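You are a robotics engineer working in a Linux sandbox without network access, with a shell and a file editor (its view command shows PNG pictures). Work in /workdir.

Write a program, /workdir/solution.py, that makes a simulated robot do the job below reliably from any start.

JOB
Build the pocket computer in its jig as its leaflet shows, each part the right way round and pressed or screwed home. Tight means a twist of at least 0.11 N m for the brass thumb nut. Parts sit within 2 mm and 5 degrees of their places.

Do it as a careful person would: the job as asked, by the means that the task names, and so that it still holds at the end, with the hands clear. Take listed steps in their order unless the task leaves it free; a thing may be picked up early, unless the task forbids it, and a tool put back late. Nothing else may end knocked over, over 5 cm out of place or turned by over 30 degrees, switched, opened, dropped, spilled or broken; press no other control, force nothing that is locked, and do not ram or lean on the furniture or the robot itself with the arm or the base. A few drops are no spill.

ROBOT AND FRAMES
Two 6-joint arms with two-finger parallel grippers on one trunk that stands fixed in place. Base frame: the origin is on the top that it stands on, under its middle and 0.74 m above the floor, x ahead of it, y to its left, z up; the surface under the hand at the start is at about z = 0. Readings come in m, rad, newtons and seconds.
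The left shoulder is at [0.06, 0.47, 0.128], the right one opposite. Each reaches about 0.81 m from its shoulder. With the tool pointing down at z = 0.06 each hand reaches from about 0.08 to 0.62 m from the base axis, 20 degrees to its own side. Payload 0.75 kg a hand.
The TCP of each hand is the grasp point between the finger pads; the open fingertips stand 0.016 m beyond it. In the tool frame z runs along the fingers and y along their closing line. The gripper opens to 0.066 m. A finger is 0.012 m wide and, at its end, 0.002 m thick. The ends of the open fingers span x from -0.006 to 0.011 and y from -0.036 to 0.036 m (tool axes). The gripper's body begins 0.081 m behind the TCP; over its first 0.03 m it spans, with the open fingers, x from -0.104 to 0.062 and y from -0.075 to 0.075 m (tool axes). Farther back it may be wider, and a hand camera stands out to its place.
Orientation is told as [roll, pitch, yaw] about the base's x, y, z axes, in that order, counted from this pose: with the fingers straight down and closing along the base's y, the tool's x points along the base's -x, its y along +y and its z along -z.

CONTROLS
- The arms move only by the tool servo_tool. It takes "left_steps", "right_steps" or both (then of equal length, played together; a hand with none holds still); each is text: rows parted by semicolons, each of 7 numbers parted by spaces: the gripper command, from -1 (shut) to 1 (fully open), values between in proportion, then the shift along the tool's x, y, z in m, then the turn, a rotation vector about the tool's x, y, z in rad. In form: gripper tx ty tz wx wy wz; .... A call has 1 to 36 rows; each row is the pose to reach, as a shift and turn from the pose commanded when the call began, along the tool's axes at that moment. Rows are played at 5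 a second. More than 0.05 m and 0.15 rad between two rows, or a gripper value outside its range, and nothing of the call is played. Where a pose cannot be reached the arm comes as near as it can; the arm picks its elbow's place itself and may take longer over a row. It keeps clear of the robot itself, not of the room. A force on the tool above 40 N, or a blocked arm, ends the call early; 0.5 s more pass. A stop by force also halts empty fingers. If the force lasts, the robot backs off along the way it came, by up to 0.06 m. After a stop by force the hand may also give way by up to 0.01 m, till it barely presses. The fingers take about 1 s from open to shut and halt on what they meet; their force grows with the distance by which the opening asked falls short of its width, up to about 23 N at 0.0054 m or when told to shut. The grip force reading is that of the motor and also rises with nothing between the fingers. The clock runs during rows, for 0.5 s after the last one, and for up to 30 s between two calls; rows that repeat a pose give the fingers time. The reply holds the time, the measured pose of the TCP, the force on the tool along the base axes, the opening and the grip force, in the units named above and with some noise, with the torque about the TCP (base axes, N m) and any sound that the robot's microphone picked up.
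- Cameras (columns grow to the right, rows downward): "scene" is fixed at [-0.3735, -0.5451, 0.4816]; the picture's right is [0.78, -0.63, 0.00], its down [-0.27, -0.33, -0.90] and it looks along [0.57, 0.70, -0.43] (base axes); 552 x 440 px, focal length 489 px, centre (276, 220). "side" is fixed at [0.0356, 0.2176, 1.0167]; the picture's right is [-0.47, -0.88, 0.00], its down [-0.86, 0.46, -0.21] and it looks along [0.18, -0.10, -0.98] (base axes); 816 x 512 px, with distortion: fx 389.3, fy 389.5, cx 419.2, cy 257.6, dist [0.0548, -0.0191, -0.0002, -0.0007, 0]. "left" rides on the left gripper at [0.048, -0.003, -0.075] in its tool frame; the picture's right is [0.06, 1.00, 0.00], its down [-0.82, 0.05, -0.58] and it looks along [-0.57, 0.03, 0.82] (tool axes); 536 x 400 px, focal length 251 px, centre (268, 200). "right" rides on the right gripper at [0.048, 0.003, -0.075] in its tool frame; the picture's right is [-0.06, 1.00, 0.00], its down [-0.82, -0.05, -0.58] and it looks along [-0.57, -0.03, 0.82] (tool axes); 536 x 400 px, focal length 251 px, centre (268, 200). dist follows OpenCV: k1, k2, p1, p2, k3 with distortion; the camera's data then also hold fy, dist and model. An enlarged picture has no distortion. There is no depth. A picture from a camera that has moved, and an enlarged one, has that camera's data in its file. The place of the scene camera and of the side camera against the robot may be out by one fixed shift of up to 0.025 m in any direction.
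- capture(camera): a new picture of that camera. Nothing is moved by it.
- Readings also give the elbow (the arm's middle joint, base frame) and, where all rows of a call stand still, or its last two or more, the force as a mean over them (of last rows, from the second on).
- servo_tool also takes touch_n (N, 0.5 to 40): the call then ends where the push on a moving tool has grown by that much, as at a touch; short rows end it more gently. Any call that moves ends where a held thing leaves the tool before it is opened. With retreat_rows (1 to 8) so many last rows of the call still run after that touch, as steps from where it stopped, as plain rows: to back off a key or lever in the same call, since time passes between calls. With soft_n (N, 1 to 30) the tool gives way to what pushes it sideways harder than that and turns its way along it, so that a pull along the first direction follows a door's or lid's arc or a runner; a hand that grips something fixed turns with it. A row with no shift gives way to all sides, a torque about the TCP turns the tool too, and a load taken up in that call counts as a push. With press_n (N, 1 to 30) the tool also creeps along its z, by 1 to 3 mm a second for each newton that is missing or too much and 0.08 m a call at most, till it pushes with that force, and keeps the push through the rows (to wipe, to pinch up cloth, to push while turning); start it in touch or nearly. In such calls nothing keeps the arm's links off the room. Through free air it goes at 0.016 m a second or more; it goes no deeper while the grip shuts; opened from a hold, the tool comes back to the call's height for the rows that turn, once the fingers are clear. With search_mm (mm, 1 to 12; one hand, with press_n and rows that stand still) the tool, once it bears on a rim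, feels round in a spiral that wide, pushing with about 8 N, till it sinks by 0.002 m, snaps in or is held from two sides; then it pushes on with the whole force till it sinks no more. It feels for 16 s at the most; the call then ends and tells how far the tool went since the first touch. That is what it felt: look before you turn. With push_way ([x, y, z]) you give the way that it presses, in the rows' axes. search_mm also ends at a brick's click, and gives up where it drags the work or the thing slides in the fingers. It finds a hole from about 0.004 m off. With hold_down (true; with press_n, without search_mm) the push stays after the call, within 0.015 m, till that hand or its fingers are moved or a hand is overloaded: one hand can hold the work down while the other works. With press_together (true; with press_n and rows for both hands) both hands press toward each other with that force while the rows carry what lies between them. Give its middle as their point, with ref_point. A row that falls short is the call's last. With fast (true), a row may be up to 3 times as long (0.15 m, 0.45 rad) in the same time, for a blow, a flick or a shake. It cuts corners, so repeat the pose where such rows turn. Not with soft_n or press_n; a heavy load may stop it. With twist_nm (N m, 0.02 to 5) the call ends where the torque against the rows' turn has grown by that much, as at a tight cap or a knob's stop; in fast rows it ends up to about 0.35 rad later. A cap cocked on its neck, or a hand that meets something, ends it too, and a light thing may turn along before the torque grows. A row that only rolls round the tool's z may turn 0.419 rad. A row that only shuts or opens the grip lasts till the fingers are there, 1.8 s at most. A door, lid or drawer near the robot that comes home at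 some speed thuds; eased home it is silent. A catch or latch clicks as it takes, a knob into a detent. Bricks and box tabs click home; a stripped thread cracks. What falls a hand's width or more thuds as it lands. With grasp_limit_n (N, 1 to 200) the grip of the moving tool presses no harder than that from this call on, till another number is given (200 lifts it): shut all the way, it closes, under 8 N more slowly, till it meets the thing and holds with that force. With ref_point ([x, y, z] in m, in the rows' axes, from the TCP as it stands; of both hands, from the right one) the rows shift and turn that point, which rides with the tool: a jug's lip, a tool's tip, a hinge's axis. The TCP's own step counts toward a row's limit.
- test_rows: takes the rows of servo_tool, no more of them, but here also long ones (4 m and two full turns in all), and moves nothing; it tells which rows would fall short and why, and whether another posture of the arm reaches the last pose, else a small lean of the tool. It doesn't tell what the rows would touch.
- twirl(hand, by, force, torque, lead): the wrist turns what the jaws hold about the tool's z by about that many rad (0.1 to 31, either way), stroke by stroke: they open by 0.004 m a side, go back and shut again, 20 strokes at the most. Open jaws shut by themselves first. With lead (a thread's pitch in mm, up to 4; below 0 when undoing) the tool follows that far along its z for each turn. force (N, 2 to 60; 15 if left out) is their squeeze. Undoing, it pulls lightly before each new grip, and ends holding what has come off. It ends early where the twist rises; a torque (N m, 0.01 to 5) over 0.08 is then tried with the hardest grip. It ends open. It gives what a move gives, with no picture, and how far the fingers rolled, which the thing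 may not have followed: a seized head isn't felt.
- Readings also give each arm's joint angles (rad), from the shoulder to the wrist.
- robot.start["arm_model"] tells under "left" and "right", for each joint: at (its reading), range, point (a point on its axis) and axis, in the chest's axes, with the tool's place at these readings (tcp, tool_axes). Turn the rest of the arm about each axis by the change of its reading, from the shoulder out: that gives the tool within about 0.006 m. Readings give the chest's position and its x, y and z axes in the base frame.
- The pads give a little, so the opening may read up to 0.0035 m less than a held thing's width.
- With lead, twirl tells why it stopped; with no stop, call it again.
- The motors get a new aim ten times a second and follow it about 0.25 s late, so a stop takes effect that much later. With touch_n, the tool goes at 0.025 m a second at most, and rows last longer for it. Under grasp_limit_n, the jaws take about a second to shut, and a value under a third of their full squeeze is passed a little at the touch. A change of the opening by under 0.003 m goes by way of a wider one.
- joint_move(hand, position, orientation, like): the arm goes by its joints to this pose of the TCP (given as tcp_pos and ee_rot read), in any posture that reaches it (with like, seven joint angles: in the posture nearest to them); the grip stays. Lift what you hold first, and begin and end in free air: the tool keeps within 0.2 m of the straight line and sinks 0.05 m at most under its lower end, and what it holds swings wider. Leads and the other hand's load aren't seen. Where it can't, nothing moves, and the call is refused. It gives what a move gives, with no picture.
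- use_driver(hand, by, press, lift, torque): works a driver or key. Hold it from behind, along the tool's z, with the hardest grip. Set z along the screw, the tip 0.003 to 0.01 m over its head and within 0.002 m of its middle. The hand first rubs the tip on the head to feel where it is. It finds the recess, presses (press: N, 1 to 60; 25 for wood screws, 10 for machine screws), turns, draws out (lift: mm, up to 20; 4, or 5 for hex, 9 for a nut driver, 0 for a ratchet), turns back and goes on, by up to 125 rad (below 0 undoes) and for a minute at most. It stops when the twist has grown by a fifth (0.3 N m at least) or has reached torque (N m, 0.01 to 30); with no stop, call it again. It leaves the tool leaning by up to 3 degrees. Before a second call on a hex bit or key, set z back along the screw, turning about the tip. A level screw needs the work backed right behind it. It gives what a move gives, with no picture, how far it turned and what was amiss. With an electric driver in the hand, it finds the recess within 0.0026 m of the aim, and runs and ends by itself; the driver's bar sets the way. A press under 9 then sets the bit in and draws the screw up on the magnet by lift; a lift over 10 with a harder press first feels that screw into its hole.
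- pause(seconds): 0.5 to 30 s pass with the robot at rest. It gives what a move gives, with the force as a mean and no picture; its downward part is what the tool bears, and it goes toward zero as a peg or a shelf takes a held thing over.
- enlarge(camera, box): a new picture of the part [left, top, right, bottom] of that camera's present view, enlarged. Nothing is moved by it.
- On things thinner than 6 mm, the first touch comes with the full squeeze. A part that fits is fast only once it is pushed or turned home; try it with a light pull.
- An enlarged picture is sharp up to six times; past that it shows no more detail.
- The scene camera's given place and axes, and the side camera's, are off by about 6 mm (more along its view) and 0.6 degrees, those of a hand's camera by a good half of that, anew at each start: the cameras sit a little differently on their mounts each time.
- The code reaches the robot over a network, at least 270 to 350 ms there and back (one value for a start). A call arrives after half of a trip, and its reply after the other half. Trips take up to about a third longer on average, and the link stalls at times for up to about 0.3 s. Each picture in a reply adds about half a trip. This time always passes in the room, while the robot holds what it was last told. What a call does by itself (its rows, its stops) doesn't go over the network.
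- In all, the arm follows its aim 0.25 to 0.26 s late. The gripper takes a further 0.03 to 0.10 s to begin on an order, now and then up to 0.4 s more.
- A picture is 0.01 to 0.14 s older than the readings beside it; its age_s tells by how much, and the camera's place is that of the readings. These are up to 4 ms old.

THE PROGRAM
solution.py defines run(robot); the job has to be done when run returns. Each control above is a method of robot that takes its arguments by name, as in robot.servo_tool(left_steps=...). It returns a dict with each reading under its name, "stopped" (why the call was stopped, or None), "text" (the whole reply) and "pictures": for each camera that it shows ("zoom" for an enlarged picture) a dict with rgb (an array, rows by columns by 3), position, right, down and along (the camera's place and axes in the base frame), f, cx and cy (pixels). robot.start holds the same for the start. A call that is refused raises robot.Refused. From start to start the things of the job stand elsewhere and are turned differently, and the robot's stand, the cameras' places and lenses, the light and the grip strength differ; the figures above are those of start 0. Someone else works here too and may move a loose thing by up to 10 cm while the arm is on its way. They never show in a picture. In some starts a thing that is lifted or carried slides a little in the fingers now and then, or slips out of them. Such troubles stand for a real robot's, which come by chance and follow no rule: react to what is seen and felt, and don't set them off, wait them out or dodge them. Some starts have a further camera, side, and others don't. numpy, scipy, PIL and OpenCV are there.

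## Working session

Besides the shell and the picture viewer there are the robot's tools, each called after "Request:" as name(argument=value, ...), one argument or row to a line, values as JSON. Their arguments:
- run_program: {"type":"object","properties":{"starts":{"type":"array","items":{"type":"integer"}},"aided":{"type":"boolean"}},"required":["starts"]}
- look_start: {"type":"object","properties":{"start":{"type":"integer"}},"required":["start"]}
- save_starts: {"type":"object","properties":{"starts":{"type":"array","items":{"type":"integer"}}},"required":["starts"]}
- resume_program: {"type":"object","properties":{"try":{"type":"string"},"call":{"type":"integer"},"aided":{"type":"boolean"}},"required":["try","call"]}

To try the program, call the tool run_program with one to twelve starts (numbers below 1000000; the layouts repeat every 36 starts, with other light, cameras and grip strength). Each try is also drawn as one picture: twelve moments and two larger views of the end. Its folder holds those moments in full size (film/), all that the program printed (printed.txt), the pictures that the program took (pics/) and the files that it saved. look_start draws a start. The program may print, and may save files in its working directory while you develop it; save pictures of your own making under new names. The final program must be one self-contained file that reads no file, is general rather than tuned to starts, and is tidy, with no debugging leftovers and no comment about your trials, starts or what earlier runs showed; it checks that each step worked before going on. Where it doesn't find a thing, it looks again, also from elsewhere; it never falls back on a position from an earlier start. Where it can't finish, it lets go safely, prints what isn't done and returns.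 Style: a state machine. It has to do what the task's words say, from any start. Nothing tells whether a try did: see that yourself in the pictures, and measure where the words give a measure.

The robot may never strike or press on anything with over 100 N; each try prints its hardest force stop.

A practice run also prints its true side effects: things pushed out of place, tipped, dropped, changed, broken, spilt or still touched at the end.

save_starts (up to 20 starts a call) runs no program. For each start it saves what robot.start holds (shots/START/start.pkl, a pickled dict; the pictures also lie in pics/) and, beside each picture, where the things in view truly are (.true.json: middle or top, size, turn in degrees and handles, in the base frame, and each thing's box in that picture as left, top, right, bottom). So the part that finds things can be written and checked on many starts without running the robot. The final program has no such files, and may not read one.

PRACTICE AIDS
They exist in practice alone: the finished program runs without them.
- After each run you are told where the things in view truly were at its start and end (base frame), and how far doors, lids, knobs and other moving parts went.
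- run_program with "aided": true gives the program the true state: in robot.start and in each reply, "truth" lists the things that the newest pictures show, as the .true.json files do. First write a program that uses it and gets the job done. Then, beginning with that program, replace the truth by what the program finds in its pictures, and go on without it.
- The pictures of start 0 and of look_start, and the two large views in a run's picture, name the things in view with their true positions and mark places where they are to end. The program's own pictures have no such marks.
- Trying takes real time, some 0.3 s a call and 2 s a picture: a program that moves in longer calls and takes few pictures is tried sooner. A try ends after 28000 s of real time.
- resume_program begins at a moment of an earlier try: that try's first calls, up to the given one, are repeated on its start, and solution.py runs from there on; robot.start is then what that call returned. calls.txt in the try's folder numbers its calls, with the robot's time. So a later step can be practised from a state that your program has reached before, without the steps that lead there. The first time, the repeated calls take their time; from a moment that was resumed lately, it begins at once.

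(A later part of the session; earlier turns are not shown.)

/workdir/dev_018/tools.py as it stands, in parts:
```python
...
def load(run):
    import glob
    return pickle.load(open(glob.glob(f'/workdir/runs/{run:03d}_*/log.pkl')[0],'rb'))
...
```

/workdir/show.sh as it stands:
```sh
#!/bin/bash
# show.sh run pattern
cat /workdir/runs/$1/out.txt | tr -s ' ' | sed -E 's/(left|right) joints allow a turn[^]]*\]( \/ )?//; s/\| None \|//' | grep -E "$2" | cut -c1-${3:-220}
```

```bash
cd /workdir/dev; cat > n4.py <<'E'
import pickle,sys,numpy as np,glob
np.set_printoptions(precision=1,suppress=True,linewidth=220)
for run in sorted(glob.glob('/workdir/runs/01[89]*')):
    L=pickle.load(open(run+'/log.pkl','rb')); last={}; G={}
    for n,(k,a,r) in enumerate(L):
        if k!='servo_tool' or 'refused' in r: continue
        h='left' if 'left_steps' in a else 'right'
        rows=np.array([x.split() for x in a[h+'_steps'].split(';')],float); p=np.array(r[h+'_tcp_pos'])*1e3; q=r[h+'_joint angles']
        if abs(rows[-1,6])>3 and not abs(rows[:,1:6]).any() and not r['stopped']:
            kind='back' if rows[0,0]>-1 else 'hard' if 'twist_nm' in a else 'light'
            d=p-last[h]; G.setdefault((h[0],round(q[3],1),kind),[]).append((d[2],np.hypot(*d[:2]),r[h+'_grip_width']*1e3))
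        last[h]=p
    K={}
    for (h,e,kind),v in G.items(): K.setdefault((h,kind),[]).extend([(e,)+x for x in v])
    print(run[-11:])
    for k,v in sorted(K.items()):
        v=np.array(v); print('  ',k,'elbow',v[:,0].min(),v[:,0].max(),'dz',v[:12,1],'dxy max',v[:,2].max().round(1))
E
python n4.py
```

```text
/018_start0
   ('l', 'back') elbow 1.8 2.2 dz [-0.1 -0.1 -0.1  0.1  0.4 -0.1  0.1  0.   0.2  0.5  0.5  0.3] dxy max 1.3
   ('l', 'hard') elbow 1.8 2.2 dz [-0.1  0.2] dxy max 0.9
   ('l', 'light') elbow 1.8 2.2 dz [-0.2 -0.3  0.1 -0.1  0.3 -0.1 -0.4  0.5 -0.3  0.9 -0.1 -0.1] dxy max 1.3
018_start16
   ('r', 'back') elbow 0.8 1.5 dz [-1.4 -0.1 -2.2  0.4 -1.   1.   1.   0.3  0.1  0.3  0.3  0.2] dxy max 1.5
   ('r', 'hard') elbow 0.8 1.5 dz [ 0.  -0.7] dxy max 1.4
   ('r', 'light') elbow 0.8 1.5 dz [-1.   0.  -0.5 -0.2 -0.4 -0.9 -0.3 -0.4  0.  -0.4  0.1  0.3] dxy max 1.7
/018_start2
   ('l', 'back') elbow 1.6 1.6 dz [-0.3  0.2 -0.1 -0.1  0.  -0.5  0.1] dxy max 1.4
   ('l', 'light') elbow 1.6 1.6 dz [ 0.3 -0.1 -0.2 -0.2 -0.1] dxy max 0.8
   ('r', 'back') elbow 0.8 1.5 dz [ 1.1  0.7  0.3  0.   0.1  0.2  0.6  0.2 -0.2  0.3] dxy max 1.5
   ('r', 'hard') elbow 1.5 1.5 dz [-0.5] dxy max 0.5
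   ('r', 'light') elbow 0.8 1.5 dz [-1.2 -0.5 -0.5 -0.3 -0.3 -0.3 -0.2 -0.4] dxy max 2.1
018_start30
   ('l', 'back') elbow 1.6 2.1 dz [ 0.   0.4  0.4  0.3  0.1  0.1  0.2 -0.1 -0.2  0.3  0.1  0.2] dxy max 1.7
   ('l', 'hard') elbow 1.6 2.1 dz [-0.5 -0.5] dxy max 0.5
   ('l', 'light') elbow 1.6 2.1 dz [-0.2  0.1 -0.1 -0.3 -0.2 -0.4 -0.1  0.1 -0.2  0.1  0.5 -0.1] dxy max 1.4
/018_start4
   ('r', 'back') elbow 0.9 1.5 dz [-1.1  0.4 -2.   1.9  0.8 -0.2 -2.   0.3  0.3  0.4  0.4  0.3] dxy max 1.2
   ('r', 'hard') elbow 0.9 1.5 dz [ 1.5 -0.5] dxy max 0.4
   ('r', 'light') elbow 0.9 1.5 dz [ 0.4 -1.3 -0.5  2.3  0.8  0.5 -0.3  0.1  0.2 -0.2  0.3  0.1] dxy max 1.3
/018_start9
019_start11
   ('l', 'back') elbow 1.6 1.6 dz [-0.1  0.   0.3  0.2  0.2  0.2  0.   0.4] dxy max 0.9
   ('l', 'hard') elbow 1.6 1.6 dz [-0.8] dxy max 1.7
   ('l', 'light') elbow 1.6 1.6 dz [-0.3 -0.1 -0.4 -0.1 -0.1 -0.3] dxy max 0.7
   ('r', 'back') elbow 0.8 0.8 dz [ 0.1  2.6  0.1 -1.1] dxy max 2.0
   ('r', 'light') elbow 0.8 0.8 dz [5.  6.1 3.8 3.8] dxy max 19.3
019_start14
   ('r', 'back') elbow 0.9 1.6 dz [ 2.7  1.5  0.9  2.1  0.7 -1.2 -0.6  0.3 -0.2  0.2  0.   0.1] dxy max 1.1
   ('r', 'hard') elbow 1.0 1.6 dz [ 0.1 -0.5] dxy max 0.5
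   ('r', 'light') elbow 0.9 1.6 dz [ 0.1 -0.7 -0.5  0.3 -0.1 -0.4 -0.5 -0.4  0.2 -0.2 -0.2 -0.2] dxy max 1.2
019_start21
   ('r', 'back') elbow 0.8 1.5 dz [ 0.5  0.4 -0.2 -0.9 -1.8  0.   1.6  2.9  0.6  0.2  0.2  0. ] dxy max 2.6
   ('r', 'hard') elbow 0.8 1.5 dz [-0.4 -0.4] dxy max 1.7
   ('r', 'light') elbow 0.8 1.5 dz [ 0.  -0.6 -1.2  2.4  0.7 -2.6 -0.1  0.1 -0.5 -0.3 -0.2  0. ] dxy max 1.5
019_start29
   ('l', 'back') elbow 1.8 1.8 dz [0.4 0.5 0.4 0.  0.5 0.4 0.4 0.6] dxy max 2.1
   ('l', 'hard') elbow 1.8 1.8 dz [-0.3] dxy max 0.6
   ('l', 'light') elbow 1.8 1.8 dz [ 0.1  0.4 -0.3 -0.2 -0.2  0. ] dxy max 1.9
   ('r', 'back') elbow 1.2 1.2 dz [ 0.1 -0.8  0.3  0.3  0.3  0.3  0.6  0.3] dxy max 1.6
   ('r', 'hard') elbow 1.2 1.2 dz [-0.6] dxy max 0.8
   ('r', 'light') elbow 1.2 1.2 dz [-0.4 -0.1 -0.7 -0.4 -1.  -0.2] dxy max 1.8
/019_start5
   ('r', 'back') elbow 0.8 1.5 dz [-2.8  0.7  0.9 -0.5  0.5  0.  -0.2  0.2  0.5  0.6  0.3  0.3] dxy max 1.1
   ('r', 'hard') elbow 0.8 1.5 dz [ 2.6 -0.6] dxy max 1.5
   ('r', 'light') elbow 0.8 1.5 dz [-0.3 -0.2 -0.3  2.7 -1.   0.1 -0.4 -0.4 -0.2 -0.5 -0.1 -0.1] dxy max 1.5
/019_start7
   ('r', 'back') elbow 0.8 1.5 dz [ 0.5  0.2  0.5  0.5  4.5 -0.9  1.2  1.1 -0.9  0.2 -0.2  0.4] dxy max 2.0
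   ('r', 'hard') elbow 0.9 1.5 dz [ 1.7 -0.5] dxy max 1.6
   ('r', 'light') elbow 0.8 1.5 dz [ 0.5  2.2  0.8 -0.4 -0.6  0.   0.5  0.1  0.  -0.1 -0.4 -0.5] dxy max 1.4
/019_start8
   ('r', 'back') elbow 0.8 1.5 dz [-2.9  1.2  4.8  2.5 -0.7  0.4  1.2  1.1  1.9  0.3  0.5  0.3] dxy max 3.5
   ('r', 'hard') elbow 0.8 1.5 dz [-0.5  0.1  0.1] dxy max 1.1
   ('r', 'light') elbow 0.8 1.5 dz [ 2.4 -0.6 -0.8  0.3  0.3 -0.7  0.  -0.3 -0.3 -0.7  0.3 -0.2] dxy max 2.0
/019_start9
   ('r', 'back') elbow 0.8 1.6 dz [ 0.9  1.1  0.8  1.5  0.3  3.6  1.4  1.2 -1.4  0.2  0.   0.2] dxy max 2.2
   ('r', 'hard') elbow 0.8 0.8 dz [0.6] dxy max 2.1
   ('r', 'light') elbow 0.8 1.6 dz [ 1.1  0.7  0.  -2.5 -2.8 -0.5 -1.1 -0.6 -0.2 -0.4 -0.5 -0.4] dxy max 2.4
```

```bash
cd /workdir; cat dev/sol_screwexp.py; ls runs | head -50 | tr '\n' ' '; tail -70 runs/016_start13/out.txt | tr -s ' ' | cut -c1-170
```

```text
import sys; sys.path.insert(0,'/workdir/dev')
from harness import *
class X(Job):
    def watch_work(self):
        r=super().watch_work(); truth(self.part.name); return r
    def inspect(self):
        try: super().inspect()
        finally: truth(self.part.name)
    def entered(self,place):
        if self.part.fastening==THREAD and self.in_hand is None:
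            m=inv(self.seat_of(self.part))@place
            return norm(m[:2,3])<.007 and place[2,3]>.02
        return super().entered(place)
    def on_recover(self):
        if self.part.fastening==THREAD and getattr(self,'screwing',False):
            self.in_hand=None; self.arm.set_opening(.025); self.withdraw(); self.screwing=False
            self.part.built_in=self.part.home(); self.part.place=None; self.rebuild(); return State.NEXT_PART
        return super().on_recover()
    def screw(self):
        a=self.arm; self.part.place=self.seat_of(self.part); first=self.part is self.parts[7]; self.screwing=True
        if self.in_hand is None:
            a.ask_opening(.025)
            self.go(raised(self.seat_of(self.part)@self.move.hold.tool,.02)); self.resight(1,.3)
            self.go(raised(self.seat_of(self.part)@self.move.hold.tool,.012)); self.resight(1,.3)
        def roll(t,tag):
            try: a.roll(t)
            except Setback as e:
                note('stop',e); a.set_opening(.025); a.commanded(); return False
            note(tag,t,'lag',1e3*(t-a.clockwise*a.posture[5]),a); truth(self.part.name); return True
        for k in range(2 if first else 9):
            self.regrip(5)
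            all(roll(t,f'light{k}') for t in (0,STROKE))
        for f in ((8,12,16,200) if first else (200,)):
            self.regrip(f)
            for t in ((.01,.02,.03,.04,.06,.1,.2,.4,.8) if first else (.01,.02,.03,.04,.05,.06,.08,.1,.13,.16,.2,.25,.3,.4,.5,.7,1,1.5,2,3)):
                if not roll(t-STROKE,f'tight{f}'): break
        self.screwing=False
def prepare(B,state):
    B.parts[1].landmark=False; B.rebuild()
def run(robot): play(robot,X,prepare)
003_start7 004_start7 005_start7 006_start7 007_start13 007_start26 007_start7 008_start0 008_start1 008_start14 008_start21 008_start30 008_start4 009_start0 010_start1 010_start13 011_start1 012_start13 012_start2 013_start1 013_start13 014_start1 014_start13 014_start2 014_start7 015_start13 016_start13 017_start32 018_start0 018_start16 018_start2 018_start30 018_start4 018_start9 019_start11 019_start14 019_start21 019_start29 019_start5 019_start7 019_start8 019_start9 #1493 push 18 [-1.07 -1.16 -0.73 0.02 0.51 0.27] F[-2. 0. 21.] Mz -0.14 w49.3 
#1494 push 23 [-1.07 -1.06 -0.63 0.02 0.51 0.27] F[-3. 4. 24.] Mz 0.03 w49.0 
#1495 push 28 [-1.07 -1.16 -0.53 0.02 0.51 0.27] F[-5. 6. 26.] Mz -0.02 w49.3 
#1498 STATE State.INSPECT screen unit 
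#1499 jig [0.00 s0.85 n268 l0.00 v0.00 f0.0] [ 0.22 -0.16 0.08 0.07 -0.06 0.07] o304
#1499 INSPECT screen unit [0.95 s0.95 n297 l0.96 v0.68 f1.0] [-0.09 0.67 -1.42 0.21 -0.16 -0.26] 1 o305
#1499 truth [('een unit', [0.282, 0.001, 0.034], [0.028, 0.04], -90.0, 0)] 
#1499 STATE State.NEXT_PART screen unit 
#1499 STATE State.PLAN keyboard unit 
#1499 plan right 0 0.00 False [ 384.4 -219.25 -2.32] [202.45 0.85 27.1 ] 
#1502 jig [0.00 s0.90 n474 l0.00 v0.00 f0.0] [-0.64 0.26 -1.2 -0.3 -0.02 -0.01] o306
#1502 base middle frame [0.00 s0.96 n472 l0.00 v0.00 f0.0] [-0.14 0.01 -0. 0. -0. 0. ] o307
#1502 STATE State.TAKE keyboard unit 
#1504 follow keyboard unit [0.91 s0.87 n427 l0.96 v0.58 f1.0] [-9.84 -1.68 1.4 0.86 0.9 -0. ] o308
#1506 follow keyboard unit [0.91 s0.86 n871 l0.96 v0.60 f1.0] [ 0.26 0.01 0.09 -0.1 -0.35 0.07] o309
#1508 follow keyboard unit [0.91 s0.86 n1030 l0.96 v0.52 f1.0] [ 0.3 -0.4 0.13 -0.07 -0.12 0.02] o310
#1508 take miss [-1.37 -0.55 -2.08 0.06 -0. 0.16] 
#1510 follow keyboard unit [0.90 s0.84 n1041 l0.96 v0.53 f1.0] [-0.12 0.08 -0.04 0.02 0.01 -0.02] o311
#1510 take miss [-0.45 -0.72 0.16 0.25 0.11 -0.26] 
#1511 closed 54.60 
#1512 gripped keyboard unit [0.90 s0.84 n1001 l0.97 v0.53 f1.0] [ 0.27 -1.01 0.07 -0.16 -0.09 0.11] o312
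#1512 STATE State.INSERT keyboard unit 
#1513 SETBACK stopped in row 7 (right hand): the held thing left the tool; the commanded pose is now the measured one 
#1513 STATE State.RECOVER keyboard unit 
#1519 STATE State.FIND keyboard unit 
#1521 discover keyboard unit [0.96 s0.96 n508 l0.96 v1.00 f1.0] [ 384.11 -219.41 -1.63] o313
#1521 STATE State.PLAN keyboard unit 
#1521 plan right 0 0.00 False [ 384.11 -219.41 -1.63] [202.47 0.99 27.1 ] 
#1523 jig [0.00 s0.91 n488 l0.00 v0.00 f0.0] [-0.35 0.2 -1.27 -0.34 -0.06 -0.02] o314
#1523 base middle frame [0.00 s0.97 n487 l0.00 v0.00 f0.0] [-0.07 0.02 -0. 0. -0. 0.01] o315
#1523 STATE State.TAKE keyboard unit 
#1525 follow keyboard unit [0.90 s0.83 n415 l0.97 v0.68 f1.0] [ 1.48 -0.72 0.38 0.28 0.75 0.05] o316
#1527 follow keyboard unit [0.92 s0.86 n884 l0.98 v0.59 f1.0] [ 0. -0.01 0.36 0.46 -0.05 0.05] o317
#1529 follow keyboard unit [0.92 s0.87 n1042 l0.98 v0.48 f1.0] [-0.05 -0.04 0.14 0.02 -0.05 0.05] o318
#1529 take miss [-3.52 -0.27 1.09 0.16 -0.14 0.1 ] 
#1531 follow keyboard unit [0.92 s0.86 n1053 l0.98 v0.52 f1.0] [ 0.08 0.01 -0.02 -0.04 -0.01 -0.02] o319
#1531 take miss [-0.54 -0.72 0.71 0.53 0.31 -0.26] 
#1532 closed 54.60 
#1533 gripped keyboard unit [0.91 s0.85 n1036 l0.98 v0.53 f1.0] [ 0.1 -1.07 -0.1 -0.04 0.01 -0. ] o320
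#1533 STATE State.INSERT keyboard unit 
#1536 held keyboard unit [0.91 s0.85 n1044 l0.98 v0.53 f1.0] [0.91 s0.85 n1049 l0.98 v0.53 f1.0] [ 0.03 -0.03 -0.04 -0.04 -0.04 -0.02] o321
#1536 jig [0.00 s0.83 n130 l0.00 v0.00 f0.0] [ 0.08 0.09 0.08 0.02 -0.02 0.02] o322
#1536 misfit [ 2.27 -3.5 32.93 -0.15 -0.21 -0.04] 
#1536 truth [('ard unit', [0.207, -0.001, 0.066], [0.059, 0.074], -90.0, 1)] 
#1538 held keyboard unit [0.91 s0.84 n1034 l0.98 v0.53 f1.0] [0.91 s0.85 n1037 l0.98 v0.53 f1.0] [ 0.04 -0.04 -0.06 -0.08 -0.09 -0.01] o323
#1538 jig [0.00 s0.81 n98 l0.00 v0.00 f0.0] [ 0.09 0.07 0.07 0.02 -0.04 0.04] o324
#1538 misfit [ 1.49 -3.19 10.24 -0.08 0.18 0.1 ] 
#1538 truth [('ard unit', [0.207, -0.001, 0.044], [0.037, 0.051], -90.0, 1)] 
#1540 held keyboard unit [0.91 s0.84 n1050 l0.97 v0.53 f1.0] [0.91 s0.84 n1046 l0.98 v0.53 f1.0] [ 0.03 -0.04 -0.05 -0.07 -0.05 -0.01] o325
#1540 jig [0.00 s0.87 n94 l0.00 v0.00 f0.0] [ 0.06 0.26 0.11 0.05 -0.03 0.04] o326
#1540 misfit [ 2.36 -1.64 7.08 0.21 -0.45 0.04] 
#1540 truth [('ard unit', [0.208, -0.001, 0.041], [0.033, 0.048], -90.0, 1)] 
#1542 held keyboard unit [0.91 s0.84 n1047 l0.98 v0.53 f1.0] [0.91 s0.84 n1047 l0.98 v0.53 f1.0] [ 0.04 -0.03 -0.06 -0.05 -0.07 -0.01] o327
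#1542 jig [0.00 s0.86 n88 l0.00 v0.00 f0.0] [ 0.2 -0.24 0.06 -0.01 -0.06 0.03] o328
#1542 misfit [-0.16 0.84 7.2 0.33 0.38 0.11] 
#1542 truth [('ard unit', [0.211, 0.001, 0.041], [0.034, 0.047], -90.0, 0)] 
#1543 push 4 [ 0.53 0.28 -4.69 -0.08 0.14 -0.01] F[-0. 0. 2.] Mz -0.04 w54.6 
#1544 push 4 [ 0.74 -0.2 -3.1 0.09 0.14 -0.02] F[-1. -0. 3.] Mz -0.06 w54.6 
#1545 push 4 [ 0.72 -0.16 -1.9 -0.09 0.03 -0.07] F[-2. -5. 4.] Mz -0.02 w54.6 
#1546 push 4 [ 0.82 -0.15 -1.5 -0.09 0.03 -0.06] F[-2. -5. 3.] Mz 0.03 w54.6 
#1547 HEARD snap 
#1547 push 7 [ 1.01 -0.11 -0.09 -0.21 -0.03 -0.06] F[-0. 0. 9.] Mz 0.05 w54.6 
#1551 STATE State.PRESS keyboard unit 
#1551 STATE State.INSPECT keyboard unit 
#1552 jig [0.00 s0.93 n214 l0.00 v0.00 f0.0] [ 0.23 -0.15 0.18 -0.06 -0.02 0.12] o329
#1552 INSPECT keyboard unit [0.92 s0.87 n645 l0.98 v0.66 f1.0] [-0.09 -0.21 -0.1 0.85 0.27 0.1 ] 0 o330
#1552 truth [('ard unit', [0.209, 0.001, 0.034], [0.028, 0.041], -90.0, 0)] 
#1552 STATE State.NEXT_PART keyboard unit 
#1552 STATE State.FINISH None 
#1553 END cpu 71.67 
```

```bash
cd /workdir; for r in 016_start13 015_start13; do grep -E -A1 'tight[0-9]|light[6-9]| stop ' runs/$r/out.txt | grep -v '^--' | tr -s ' ' | sed -E "s/\('humb nut', //g" | cut -c1-150 | paste - - | cut -c1-230 | head -60; done; tail -30 runs/019_start5/printed.txt; ls runs/019_start5
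```

```text
#650 stop stopped in row 10 (left hand): the held thing left the tool; the commanded pose is now the measured one 	#655 straddle [ 2.81 -1.24 9.78] 
#662 stop stopped in row 7 (left hand): the held thing left the tool; the commanded pose is now the measured one 	#667 straddle [6.57 2.12 7.24] 
#671 tight8 -2.69 lag 4.80 F[ 1. -2. 0.] Mz 0.07 w13.3 	#671 truth [[0.245, 0.062, 0.037], [0.032, 0.043], 63.0, 0), [0.305, -0.126, 0.006], [0.0, 0.011], 33.0, 0)] 
#672 tight8 -2.68 lag 11.90 F[ 1. -3. -0.] Mz 0.16 w13.3 	#672 truth [[0.245, 0.062, 0.037], [0.032, 0.043], 63.0, 0), [0.305, -0.126, 0.006], [0.0, 0.011], 33.0, 0)] 
#673 tight8 -2.67 lag 8.75 F[ 0. -2. 0.] Mz 0.12 w13.3 	#673 truth [[0.245, 0.062, 0.037], [0.032, 0.043], 63.0, 0), [0.305, -0.126, 0.006], [0.0, 0.011], 33.0, 0)] 
#674 tight8 -2.66 lag 4.54 F[ 0. -1. -0.] Mz 0.14 w13.3 	#674 truth [[0.245, 0.062, 0.037], [0.032, 0.043], 63.0, 0), [0.305, -0.126, 0.006], [0.0, 0.011], 33.0, 0)] 
#675 tight8 -2.64 lag 9.24 F[ 1. -2. -0.] Mz 0.2 w13.3 	#675 truth [[0.245, 0.062, 0.037], [0.032, 0.043], 62.0, 0), [0.305, -0.126, 0.006], [0.0, 0.011], 33.0, 0)] 
#676 tight8 -2.60 lag 14.27 F[ 1. -1. -0.] Mz 0.23 w13.3 	#676 truth [[0.245, 0.062, 0.037], [0.032, 0.043], 62.0, 0), [0.305, -0.126, 0.006], [0.0, 0.011], 33.0, 0)] 
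#677 tight8 -2.50 lag 16.24 F[ 2. -4. -1.] Mz 0.17 w13.3 	#677 truth [[0.245, 0.062, 0.037], [0.032, 0.043], 57.0, 0), [0.305, -0.126, 0.006], [0.0, 0.011], 33.0, 0)] 
#678 tight8 -2.30 lag 14.88 F[ 1. -2. -2.] Mz 0.2 w13.9 	#678 truth [[0.245, 0.063, 0.037], [0.032, 0.043], 57.0, 0), [0.305, -0.126, 0.006], [0.0, 0.011], 33.0, 0)] 
#679 tight8 -1.90 lag 8.49 F[-0. 0. -1.] Mz 0.1 w13.9 	#679 truth [[0.245, 0.063, 0.037], [0.032, 0.043], 57.0, 0), [0.305, -0.126, 0.006], [0.0, 0.011], 33.0, 0)] 
#684 tight12 -2.69 lag 2.81 F[-1. 2. 0.] Mz 0.04 w13.6 	#684 truth [[0.245, 0.063, 0.037], [0.032, 0.043], 57.0, 0), [0.305, -0.126, 0.006], [0.0, 0.011], 33.0, 0)] 
#685 tight12 -2.68 lag 10.43 F[ 2. -6. 2.] Mz 0.09 w13.6 	#685 truth [[0.245, 0.062, 0.037], [0.032, 0.043], 57.0, 0), [0.305, -0.126, 0.006], [0.0, 0.011], 33.0, 0)] 
#686 tight12 -2.67 lag -1.91 F[ 0. -1. 0.] Mz 0.06 w13.6 	#686 truth [[0.245, 0.062, 0.037], [0.032, 0.043], 57.0, 0), [0.305, -0.126, 0.006], [0.0, 0.011], 33.0, 0)] 
#687 tight12 -2.66 lag 8.09 F[-1. 1. 0.] Mz 0.12 w13.6 	#687 truth [[0.245, 0.062, 0.037], [0.032, 0.043], 57.0, 0), [0.305, -0.126, 0.006], [0.0, 0.011], 33.0, 0)] 
#688 tight12 -2.64 lag 5.53 F[-2. 3. 0.] Mz 0.06 w13.3 	#688 truth [[0.245, 0.062, 0.037], [0.032, 0.043], 57.0, 0), [0.305, -0.126, 0.006], [0.0, 0.011], 33.0, 0)] 
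#689 tight12 -2.60 lag 3.31 F[-2. 2. 0.] Mz 0.09 w13.3 	#689 truth [[0.245, 0.062, 0.037], [0.032, 0.043], 57.0, 0), [0.305, -0.126, 0.006], [0.0, 0.011], 33.0, 0)] 
#690 tight12 -2.50 lag 11.60 F[-2. 3. 0.] Mz 0.26 w13.3 	#690 truth [[0.245, 0.063, 0.037], [0.032, 0.043], 57.0, 0), [0.305, -0.126, 0.006], [0.0, 0.011], 33.0, 0)] 
#691 tight12 -2.30 lag 11.17 F[-1. 1. 0.] Mz 0.12 w13.9 	#691 truth [[0.245, 0.063, 0.037], [0.032, 0.043], 56.0, 0), [0.305, -0.126, 0.006], [0.0, 0.011], 33.0, 0)] 
#692 tight12 -1.90 lag 5.20 F[-1. 1. 0.] Mz 0.08 w13.6 	#692 truth [[0.245, 0.063, 0.037], [0.032, 0.043], 56.0, 0), [0.305, -0.126, 0.006], [0.0, 0.011], 33.0, 0)] 
#698 tight16 -2.69 lag 2.79 F[ 0. -1. 0.] Mz 0.05 w13.6 	#698 truth [[0.245, 0.063, 0.037], [0.032, 0.043], 56.0, 0), [0.305, -0.126, 0.006], [0.0, 0.011], 33.0, 0)] 
#699 tight16 -2.68 lag 12.63 F[ 0. -2. -0.] Mz 0.12 w13.6 	#699 truth [[0.245, 0.063, 0.037], [0.032, 0.043], 56.0, 0), [0.305, -0.126, 0.006], [0.0, 0.011], 33.0, 0)] 
#700 tight16 -2.67 lag 5.40 F[-0. -1. -0.] Mz 0.08 w13.3 	#700 truth [[0.245, 0.063, 0.037], [0.032, 0.043], 56.0, 0), [0.305, -0.126, 0.006], [0.0, 0.011], 33.0, 0)] 
#701 tight16 -2.66 lag 5.93 F[ 0. -2. -0.] Mz 0.12 w13.3 	#701 truth [[0.245, 0.063, 0.037], [0.032, 0.043], 56.0, 0), [0.305, -0.126, 0.006], [0.0, 0.011], 33.0, 0)] 
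#702 tight16 -2.64 lag 8.55 F[ 0. -2. 0.] Mz 0.17 w13.3 	#702 truth [[0.245, 0.063, 0.037], [0.032, 0.043], 56.0, 0), [0.305, -0.126, 0.006], [0.0, 0.011], 33.0, 0)] 
#703 tight16 -2.60 lag 9.40 F[-0. -0. 0.] Mz 0.2 w13.3 	#703 truth [[0.245, 0.063, 0.037], [0.032, 0.043], 56.0, 0), [0.305, -0.126, 0.006], [0.0, 0.011], 33.0, 0)] 
#704 tight16 -2.50 lag 7.94 F[ 2. -6. 0.] Mz 0.15 w13.3 	#704 truth [[0.245, 0.063, 0.037], [0.032, 0.043], 56.0, 0), [0.305, -0.126, 0.006], [0.0, 0.011], 33.0, 0)] 
#705 tight16 -2.30 lag 8.56 F[ 1. -4. -0.] Mz 0.2 w13.6 	#705 truth [[0.245, 0.063, 0.037], [0.032, 0.043], 53.0, 0), [0.305, -0.126, 0.006], [0.0, 0.011], 33.0, 0)] 
#706 tight16 -1.90 lag 11.51 F[ 0. -1. 0.] Mz 0.17 w13.6 	#706 truth [[0.245, 0.063, 0.037], [0.032, 0.043], 53.0, 0), [0.305, -0.126, 0.006], [0.0, 0.011], 33.0, 0)] 
#711 tight200 -2.69 lag 1.04 F[ 3. -6. 0.] Mz -0.02 w13.3 	#711 truth [[0.245, 0.062, 0.037], [0.032, 0.043], 53.0, 0), [0.305, -0.126, 0.006], [0.0, 0.011], 33.0, 0)] 
#712 tight200 -2.68 lag 8.01 F[ 2. -5. 0.] Mz 0.15 w13.3 	#712 truth [[0.245, 0.062, 0.037], [0.032, 0.043], 53.0, 0), [0.305, -0.126, 0.006], [0.0, 0.011], 33.0, 0)] 
#713 tight200 -2.67 lag 9.38 F[ 2. -5. 0.] Mz 0.15 w13.3 	#713 truth [[0.245, 0.062, 0.037], [0.032, 0.043], 53.0, 0), [0.305, -0.126, 0.006], [0.0, 0.011], 33.0, 0)] 
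#714 tight200 -2.66 lag 10.23 F[ 0. -2. 0.] Mz 0.15 w13.3 	#714 truth [[0.245, 0.062, 0.037], [0.032, 0.043], 53.0, 0), [0.305, -0.126, 0.006], [0.0, 0.011], 33.0, 0)] 
#715 tight200 -2.64 lag 15.51 F[ 0. -1. 0.] Mz 0.17 w13.3 	#715 truth [[0.245, 0.062, 0.037], [0.032, 0.043], 53.0, 0), [0.305, -0.126, 0.006], [0.0, 0.011], 33.0, 0)] 
#716 tight200 -2.60 lag 4.98 F[ 1. -4. -0.] Mz 0.13 w13.0 	#716 truth [[0.245, 0.062, 0.037], [0.032, 0.043], 53.0, 0), [0.305, -0.126, 0.006], [0.0, 0.011], 33.0, 0)] 
#717 tight200 -2.50 lag 12.61 F[-1. 1. 0.] Mz 0.21 w12.7 	#717 truth [[0.245, 0.063, 0.037], [0.032, 0.043], 53.0, 0), [0.305, -0.126, 0.006], [0.0, 0.011], 33.0, 0)] 
#718 tight200 -2.30 lag 14.31 F[ 1. -3. -0.] Mz 0.23 w12.7 	#718 truth [[0.245, 0.062, 0.037], [0.032, 0.043], 45.0, 0), [0.305, -0.126, 0.006], [0.0, 0.011], 33.0, 0)] 
#719 tight200 -1.90 lag 14.46 F[ 1. -5. 0.] Mz 0.31 w13.3 	#719 truth [[0.245, 0.062, 0.037], [0.032, 0.043], 33.0, 0), [0.305, -0.126, 0.006], [0.0, 0.011], 33.0, 0)] 
#828 light6 0 lag 9.96 F[2. 4. 0.] Mz 0.13 w13.9 	#828 truth [[0.244, 0.062, 0.037], [0.032, 0.043], 33.0, 0), [0.245, -0.048, 0.038], [0.032, 0.043], 97.0, 0)] 
#829 light6 2.70 lag 8.76 F[2. 4. 0.] Mz 0.15 w13.9 	#829 truth [[0.244, 0.062, 0.037], [0.032, 0.043], 33.0, 0), [0.245, -0.048, 0.037], [0.032, 0.043], -58.0, 0)] 
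#836 light7 0 lag 12.39 F[ 0. -2. 0.] Mz 0.18 w14.3 	#836 truth [[0.245, 0.062, 0.037], [0.032, 0.043], 33.0, 0), [0.245, -0.048, 0.037], [0.032, 0.043], -72.0, 0)] 
#837 stop stopped in row 7 (right hand): the held thing left the tool; the commanded pose is now the measured one 	#842 straddle [-8.39 -0.78 8.51] 
#851 light8 0 lag 10.04 F[-1. -5. -0.] Mz 0.13 w14.3 	#851 truth [[0.245, 0.062, 0.037], [0.032, 0.043], 33.0, 0), [0.245, -0.048, 0.037], [0.032, 0.043], -77.0, 0)] 
#852 light8 2.70 lag 7.07 F[-1. -5. -0.] Mz 0.13 w13.9 	#852 truth [[0.245, 0.062, 0.037], [0.032, 0.043], 33.0, 0), [0.245, -0.048, 0.037], [0.032, 0.043], -77.0, 0)] 
#860 tight200 -2.69 lag -5.69 F[1. 2. 0.] Mz -0.05 w13.0 	#860 truth [[0.244, 0.063, 0.037], [0.032, 0.043], 33.0, 0), [0.245, -0.047, 0.037], [0.032, 0.043], -77.0, 0)] 
#861 tight200 -2.68 lag 4.31 F[ 0. 2. -0.] Mz -0.04 w13.0 	#861 truth [[0.244, 0.063, 0.037], [0.032, 0.043], 33.0, 0), [0.245, -0.047, 0.037], [0.032, 0.043], -77.0, 0)] 
#862 tight200 -2.67 lag 13.28 F[-0. -1. 0.] Mz 0.08 w13.0 	#862 truth [[0.244, 0.063, 0.037], [0.032, 0.043], 33.0, 0), [0.245, -0.047, 0.037], [0.032, 0.043], -77.0, 0)] 
#863 tight200 -2.66 lag 10.88 F[-1. -2. 0.] Mz 0.16 w13.0 	#863 truth [[0.244, 0.063, 0.037], [0.032, 0.043], 33.0, 0), [0.245, -0.047, 0.037], [0.032, 0.043], -77.0, 0)] 
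#864 tight200 -2.65 lag 10.46 F[-0. -2. 0.] Mz 0.15 w13.0 	#864 truth [[0.244, 0.063, 0.037], [0.032, 0.043], 33.0, 0), [0.245, -0.047, 0.037], [0.032, 0.043], -77.0, 0)] 
#865 tight200 -2.64 lag 10.73 F[-0. -2. 0.] Mz 0.16 w13.0 	#865 truth [[0.244, 0.063, 0.037], [0.032, 0.043], 33.0, 0), [0.245, -0.047, 0.037], [0.032, 0.043], -77.0, 0)] 
#866 tight200 -2.62 lag 8.80 F[-0. -2. -0.] Mz 0.15 w12.7 	#866 truth [[0.244, 0.063, 0.037], [0.032, 0.043], 33.0, 0), [0.245, -0.047, 0.037], [0.032, 0.043], -77.0, 0)] 
#867 tight200 -2.60 lag 9.15 F[-0. -2. 0.] Mz 0.16 w12.7 	#867 truth [[0.244, 0.063, 0.037], [0.032, 0.043], 33.0, 0), [0.245, -0.047, 0.037], [0.032, 0.043], -78.0, 0)] 
#868 tight200 -2.57 lag 13.72 F[-0. -2. -0.] Mz 0.12 w12.7 	#868 truth [[0.244, 0.063, 0.037], [0.032, 0.043], 33.0, 0), [0.245, -0.047, 0.037], [0.032, 0.043], -79.0, 0)] 
#869 tight200 -2.54 lag 12.21 F[-0. -2. -0.] Mz 0.18 w12.7 	#869 truth [[0.244, 0.063, 0.037], [0.032, 0.043], 33.0, 0), [0.245, -0.047, 0.037], [0.032, 0.043], -81.0, 0)] 
#870 tight200 -2.50 lag 13.15 F[1. 2. 0.] Mz 0.17 w12.7 	#870 truth [[0.245, 0.063, 0.037], [0.032, 0.043], 33.0, 0), [0.245, -0.047, 0.037], [0.032, 0.043], -82.0, 0)] 
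#871 tight200 -2.45 lag 15.67 F[1. 1. 0.] Mz 0.16 w12.7 	#871 truth [[0.245, 0.063, 0.037], [0.032, 0.043], 33.0, 0), [0.245, -0.047, 0.037], [0.032, 0.043], -84.0, 0)] 
#872 tight200 -2.40 lag 8.13 F[ 1. 1. -0.] Mz 0.2 w12.7 	#872 truth [[0.245, 0.063, 0.037], [0.032, 0.043], 33.0, 0), [0.245, -0.047, 0.037], [0.032, 0.043], -87.0, 0)] 
#873 tight200 -2.30 lag 12.75 F[ 1. 1. -0.] Mz 0.22 w12.7 	#873 truth [[0.245, 0.063, 0.037], [0.032, 0.043], 33.0, 0), [0.245, -0.047, 0.037], [0.032, 0.043], -92.0, 0)] 
#874 tight200 -2.20 lag 11.69 F[1. 1. 0.] Mz 0.2 w13.0 	#874 truth [[0.245, 0.063, 0.037], [0.032, 0.043], 33.0, 0), [0.245, -0.047, 0.037], [0.032, 0.043], -96.0, 0)] 
#875 tight200 -2.00 lag 14.27 F[-1. -4. 0.] Mz 0.35 w13.0 	#875 truth [[0.245, 0.062, 0.037], [0.032, 0.043], 33.0, 0), [0.245, -0.048, 0.037], [0.032, 0.043], -105.0, 0)] 
#703 tight8 -2.69 lag 0.74 F[ 2. -4. 1.] Mz 0.02 w13.3 	#703 truth [[0.245, 0.064, 0.042], [0.036, 0.048], -66.0, 4), [0.305, -0.126, 0.006], [0.0, 0.011], 33.0, 0)] 
#704 tight8 -2.68 lag 10.83 F[ 1. -3. 2.] Mz 0.17 w13.3 	#704 truth [[0.245, 0.064, 0.042], [0.036, 0.048], -66.0, 4), [0.305, -0.126, 0.006], [0.0, 0.011], 33.0, 0)] 
#705 tight8 -2.67 lag 13.54 F[ 0. -2. 1.] Mz 0.12 w13.3 	#705 truth [[0.245, 0.064, 0.042], [0.036, 0.048], -66.0, 4), [0.305, -0.126, 0.006], [0.0, 0.011], 33.0, 0)] 
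#706 tight8 -2.66 lag 9.59 F[-0. -0. -0.] Mz 0.15 w13.3 	#706 truth [[0.245, 0.064, 0.042], [0.036, 0.048], -66.0, 4), [0.305, -0.126, 0.006], [0.0, 0.011], 33.0, 0)] 
#707 tight8 -2.64 lag 4.12 F[-0. -1. 1.] Mz 0.11 w13.3 	#707 truth [[0.245, 0.064, 0.042], [0.036, 0.048], -67.0, 4), [0.305, -0.126, 0.006], [0.0, 0.011], 33.0, 0)] 
#708 tight8 -2.60 lag 5.42 F[-1. -1. 1.] Mz 0.19 w13.3 	#708 truth [[0.245, 0.064, 0.042], [0.036, 0.048], -67.0, 4), [0.305, -0.126, 0.006], [0.0, 0.011], 33.0, 0)] 
#709 tight8 -2.50 lag 8.26 F[-2. 1. -0.] Mz 0.16 w13.6 	#709 truth [[0.245, 0.064, 0.042], [0.036, 0.048], -67.0, 4), [0.305, -0.126, 0.006], [0.0, 0.011], 33.0, 0)] 
#710 tight8 -2.30 lag 2.74 F[-1. 1. -0.] Mz 0.14 w13.0 	#710 truth [[0.246, 0.066, 0.042], [0.036, 0.048], -66.0, 4), [0.305, -0.126, 0.006], [0.0, 0.011], 33.0, 0)] 
#711 tight8 -1.90 lag 7.91 F[-2. 1. 0.] Mz 0.12 w10.5 	#711 truth [[0.25, 0.066, 0.042], [0.036, 0.048], -64.0, 3), [0.305, -0.126, 0.006], [0.0, 0.011], 33.0, 0)] 
All parts are built in.
calls.txt
ck
film
film.png
log.pkl
out.txt
ov
pics
printed.txt
solution.py
```

```bash
cd /workdir/dev; cat > n5.py <<'E'
import pickle,sys,numpy as np,glob,re
rows=[]
for run in sorted(sum((glob.glob('/workdir/runs/'+p) for p in sys.argv[1:]),[])):
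    L=pickle.load(open(run+'/log.pkl','rb')); cur=None
    for l in open(run+'/out.txt'):
        m=re.match(r'#(\d+) (.*)',l)
        if not m: continue
        n,t=int(m[1]),m[2]
        if t.startswith('plan'): hand=t.split()[1]; tilt=t.split()[2]
        if t.startswith('STATE'):
            if cur and cur['looks']:
                k=n
                while hand+'_joint angles' not in L[k][2] or L[k][0]=='capture': k-=1
                k=cur['last']
                while L[k][0]=='capture': k-=1
                rows.append((L[k][2][hand+'_joint angles'][3],cur['part'],run[-11:],hand,tilt,cur['looks'],cur['pecks']))
            cur=dict(part=t.split(' ',2)[2].strip(),looks=0,pecks=0) if 'INSERT' in t else None
        if cur and t.startswith('misfit'): cur['looks']+=1; cur['last']=n
        if cur and t.startswith('PECK'): cur['pecks']+=1
rows.sort()
for lo,hi in((0,.9),(.9,1.05),(1.05,1.2),(1.2,1.5),(1.5,3)):
    R=[r for r in rows if lo<=r[0]<hi]
    if R: print(lo,hi,len(R),'looks',np.mean([r[5] for r in R]).round(1),'pecks',sum(r[6] for r in R),[(r[1][-6:],r[6]) for r in R if r[6]])
print([(r[0],r[1][-6:],r[4]) for r in rows if r[0]<1.05])
E
python n5.py '018*' '019*'
```

```text
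0 0.9 12 looks 6.5 pecks 3 [('module', 1), ('mb nut', 1), ('mb nut', 1)]
0.9 1.05 10 looks 4.7 pecks 0 []
1.05 1.2 22 looks 4.2 pecks 0 []
1.2 1.5 60 looks 5.6 pecks 8 [(' frame', 1), ('module', 1), (' frame', 1), (' frame', 4), (' frame', 1)]
1.5 3 39 looks 7.8 pecks 19 [('mb nut', 5), (' frame', 1), (' frame', 11), ('mb nut', 1), (' frame', 1)]
[(0.728, 'mb nut', '0'), (0.784, 'mb nut', '0'), (0.789, 'module', '20'), (0.792, 'mb nut', '0'), (0.805, 'mb nut', '0'), (0.819, 'mb nut', '0'), (0.82, 'mb nut', '0'), (0.822, 'peaker', '0'), (0.826, 'mb nut', '0'), (0.843, 'mb nut', '0'), (0.846, 'mb nut', '0'), (0.848, 'mb nut', '0'), (0.909, 'm cell', '0'), (0.922, ' board', '0'), (0.934, 'mb nut', '0'), (0.944, 'd unit', '-10'), (0.96, ' board', '10'), (0.974, 'd unit', '0'), (0.997, 'module', '0'), (1.031, 'module', '0'), (1.035, 'module', '0'), (1.049, 't sink', '0')]
```

```bash
cd /workdir; grep -c PECK runs/01[89]*/out.txt; for r in 018_start0 018_start30 018_start4 018_start16 018_start2; do ./show.sh $r 'PECK|SETBACK' 100 | tr '\n' ';'; echo; done
```

```text
runs/018_start0/out.txt:1
runs/018_start16/out.txt:5
runs/018_start2/out.txt:0
runs/018_start30/out.txt:12
runs/018_start4/out.txt:0
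runs/018_start9/out.txt:0
runs/019_start11/out.txt:1
runs/019_start14/out.txt:1
runs/019_start21/out.txt:0
runs/019_start29/out.txt:2
runs/019_start5/out.txt:1
runs/019_start7/out.txt:2
runs/019_start8/out.txt:5
runs/019_start9/out.txt:0
#350 PECK failed [0. 0.] ;#486 SETBACK the fingers did not come down beside the brass thumb nut ;
#329 PECK failed [0. 0.] ;#341 PECK failed [0. 0.] ;#354 PECK failed [0. 1.] ;#369 PECK failed [ 0. -1.] ;#386 PECK failed [1. 0.] ;#404 PECK failed [-1. 0.] ;#418 PECK failed [0. 0.] ;#428 PECK failed [1. 1.5] ;#442 PECK failed [-1. -1.5] ;#453 PECK failed [-1. 1.5] ;#464 PECK failed [ 1. -1.5] ;#465 SETBACK the middle frame does not go into its seat ;#485 SETBACK the middle frame is not where it was ;#708 PECK failed [0. 0.] ;
#272 SETBACK stopped in row 7 (left hand): the held thing left the tool; the commanded pose is now t;#329 SETBACK stopped in row 10 (left hand): the held thing left the tool; the commanded pose is now ;#488 SETBACK the brass thumb nut is not where it was ;
#119 PECK failed [0. 0.] ;#293 PECK failed [0. 0.] ;#304 PECK failed [0. 0.] ;#313 PECK failed [0. 1.] ;#326 PECK failed [ 0. -1.] ;
#68 SETBACK stopped in row 7 (right hand): the held thing left the tool; the commanded pose is now t;#360 SETBACK the fingers cannot be set round the nut ;
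```

```bash
cd /workdir; ./show.sh 019_start8 'misfit|truth|PECK|push' 150 | awk -F'[# ]' '$2>=440 && $2<=500' | sed -E "s/\('humb nut', //g" | cut -c1-130 | head -70
```

```text
#440 misfit [-0.07 -0.59 14.79 0.03 -0.07 -0.11] 
#440 truth [[0.245, 0.063, 0.037], [0.032, 0.043], 72.0, 0), [0.244, -0.049, 0.05], [0.045, 0.056], 70.0, 1)] 
#442 misfit [-0.3 0.69 14.38 0.38 -0.07 -0.1 ] 
#442 truth [[0.245, 0.063, 0.037], [0.032, 0.043], 72.0, 0), [0.245, -0.049, 0.05], [0.044, 0.055], 70.0, 1)] 
#444 misfit [-0.1 0.22 11.94 0.23 -0.32 -0.07] 
#444 truth [[0.245, 0.063, 0.037], [0.032, 0.043], 72.0, 0), [0.245, -0.049, 0.047], [0.042, 0.053], 70.0, 1)] 
#445 push 4 [ -1.12 0.25 -10.96 -0.06 -0.63 0.12] F[-3. -7. 5.] Mz -0.07 w12.8 
#446 push 4 [ -0.92 0.25 -10.97 -0.01 -0.57 0.01] F[-3. -7. 7.] Mz -0.08 w12.8 
#447 push 7 [ -0.71 0.25 -10.98 0.16 -0.5 -0.28] F[-2. -4. 10.] Mz -0.09 w12.8 
#448 misfit [ 0.25 -0.39 11.1 -0.13 -0.53 0.26] 
#448 truth [[0.245, 0.063, 0.037], [0.032, 0.043], 72.0, 0), [0.244, -0.049, 0.046], [0.041, 0.052], 70.0, 1)] 
#448 PECK failed [0. 0.] [ 0.15 -0.23] 
#451 misfit [-1.9 -0.41 13.86 -0.09 0.3 0.13] 
#451 truth [[0.245, 0.063, 0.037], [0.032, 0.043], 72.0, 0), [0.244, -0.047, 0.049], [0.044, 0.055], 70.0, 0)] 
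#453 misfit [ 0.34 -0.49 14.2 -0.1 -0.4 -0.2 ] 
#453 truth [[0.245, 0.063, 0.037], [0.032, 0.043], 72.0, 0), [0.244, -0.049, 0.049], [0.044, 0.055], 70.0, 1)] 
#455 misfit [ 0.54 0.64 11.43 0.13 -0.62 -0.05] 
#455 truth [[0.245, 0.063, 0.037], [0.032, 0.043], 72.0, 0), [0.245, -0.049, 0.047], [0.041, 0.053], 70.0, 1)] 
#456 push 4 [ -0.88 0.57 -10.51 -0.04 -0.52 0.1 ] F[-2. -4. 7.] Mz -0.09 w12.8 
#457 push 4 [-0.19 0.26 -6.51 0.07 -0.64 -0.01] F[ 0. -0. 4.] Mz -0.11 w12.8 
#458 push 4 [-0.19 0.26 -6.51 0.07 -0.64 -0.01] F[ 0. -1. 10.] Mz 0.02 w12.8 
#459 push 7 [-0.09 0.26 -6.51 0.07 -0.64 -0.01] F[ 1. 1. 14.] Mz 0.02 w12.8 
#460 misfit [-1.31 0.12 6.91 -0.01 -0.56 0.02] 
#460 truth [[0.245, 0.062, 0.037], [0.032, 0.043], 72.0, 0), [0.245, -0.048, 0.042], [0.037, 0.048], 70.0, 0)] 
#460 PECK failed [0. 0.] [-0.63 -0.16] 
#463 misfit [-0.25 0.53 13.88 0.28 -0.45 -0.09] 
#463 truth [[0.245, 0.062, 0.037], [0.032, 0.043], 72.0, 0), [0.245, -0.049, 0.049], [0.044, 0.055], 70.0, 0)] 
#465 misfit [ 0.19 -0.85 14.13 -0.13 -0.59 -0.04] 
#465 truth [[0.245, 0.062, 0.037], [0.032, 0.043], 72.0, 0), [0.244, -0.05, 0.049], [0.044, 0.055], 70.0, 0)] 
#467 misfit [-1.62 0.39 12.4 0.33 0.15 0. ] 
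#467 truth [[0.245, 0.062, 0.037], [0.032, 0.043], 72.0, 0), [0.245, -0.048, 0.048], [0.042, 0.053], 70.0, 1)] 
#469 misfit [ 0.52 0.34 12.81 -0.01 -0.39 0.11] 
#469 truth [[0.245, 0.062, 0.037], [0.032, 0.043], 72.0, 0), [0.245, -0.05, 0.048], [0.042, 0.054], 70.0, 0)] 
#470 push 4 [ -0.16 0.47 -11.19 -0.22 -0.58 0.35] F[-1. -3. 5.] Mz 0.07 w12.8 
#471 push 4 [ -0.16 0.57 -11.19 -0.22 -0.58 0.23] F[-2. -4. 7.] Mz -0.1 w12.8 
#472 push 7 [ -0.06 0.37 -11.2 -0.11 -0.57 0.06] F[-1. -3. 9.] Mz -0.1 w12.8 
#473 misfit [ 0.41 1.06 11.18 0.15 -0.54 -0.07] 
#473 truth [[0.245, 0.062, 0.037], [0.032, 0.043], 72.0, 0), [0.246, -0.05, 0.046], [0.041, 0.052], 70.0, 0)] 
#473 PECK failed [0. 1.] [-0.39 -0.13] 
#476 misfit [ 0.57 -1.49 13.57 -0.49 -0.32 -0.14] 
#476 truth [[0.245, 0.062, 0.037], [0.032, 0.043], 72.0, 0), [0.243, -0.05, 0.049], [0.043, 0.054], 70.0, 0)] 
#477 push 4 [ -1.23 0.8 -10.67 0.26 -0.6 -0.06] F[-1. -3. 4.] Mz -0.03 w12.8 
#478 push 4 [ -0.93 0.9 -10.67 0.2 -0.54 -0.06] F[ 0. -1. 9.] Mz 0.1 w12.8 
#479 push 7 [ -0.63 0.7 -10.48 0.26 -0.43 0. ] F[ 0. -1. 12.] Mz -0.05 w12.8 
#480 misfit [ 0.28 -0.38 11.11 -0.27 -0.4 -0.09] 
#480 truth [[0.245, 0.062, 0.037], [0.032, 0.043], 72.0, 0), [0.244, -0.05, 0.046], [0.041, 0.052], 70.0, 0)] 
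#480 PECK failed [ 0. -1.] [-0.22 0.25] 
#483 misfit [ 0.34 -1.14 11.28 -0.46 -0.51 -0.31] 
#483 truth [[0.244, 0.062, 0.037], [0.032, 0.043], 72.0, 0), [0.243, -0.05, 0.047], [0.041, 0.052], 69.0, 0)] 
#485 misfit [ 0.92 -0.51 11.73 -0.01 -0.01 -0.2 ] 
#485 truth [[0.244, 0.062, 0.037], [0.032, 0.043], 72.0, 0), [0.244, -0.051, 0.047], [0.042, 0.053], 70.0, 1)] 
#486 push 4 [ -0.8 0.95 -10.6 -0.13 -0.17 -0.09] F[-1. -3. 7.] Mz -0.08 w12.8 
#487 push 4 [ -0.58 0.96 -10.52 0.05 -0. 0.14] F[ 0. 1. 11.] Mz -0.09 w12.8 
#488 push 7 [ -0.48 0.96 -10.63 0.16 0.12 -0.26] F[-1. -4. 10.] Mz -0.07 w12.8 
#489 misfit [ 0.92 0.27 11.15 -0.18 0.02 0.23] 
#489 truth [[0.244, 0.062, 0.037], [0.032, 0.043], 72.0, 0), [0.245, -0.051, 0.046], [0.041, 0.052], 70.0, 0)] 
#489 PECK failed [1. 0.] [-0.27 0.41] 
#492 misfit [ 0.6 -1.49 11.3 -0.06 -0.37 -0.14] 
#492 truth [[0.244, 0.062, 0.037], [0.032, 0.043], 72.0, 0), [0.243, -0.05, 0.047], [0.041, 0.052], 70.0, 0)] 
#494 misfit [-0.99 -0.49 11.56 0.28 0.1 -0.02] 
#494 truth [[0.244, 0.062, 0.037], [0.032, 0.043], 72.0, 0), [0.244, -0.049, 0.047], [0.041, 0.053], 70.0, 1)] 
#495 push 4 [-0.7 0.8 -7.93 -0.18 -0.17 0.01] F[ 0. -1. 2.] Mz 0.02 w12.8 
#496 push 4 [-0.2 1. -6.53 -0.18 -0.17 0.01] F[ 0. -3. 6.] Mz 0.06 w12.8 
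#497 push 4 [-0.19 0.99 -6.54 -0.01 -0.28 0.12] F[-2. -7. 5.] Mz -0.03 w12.8 
#498 push 7 [-0.18 0.99 -6.54 0.1 -0.39 -0.11] F[-2. -6. 9.] Mz -0.12 w12.8 
#499 misfit [-1.26 0.16 6.67 -0.11 -0.41 0.11] 
#499 truth [[0.244, 0.062, 0.037], [0.032, 0.043], 72.0, 0), [0.245, -0.048, 0.042], [0.037, 0.048], 70.0, 0)] 
```

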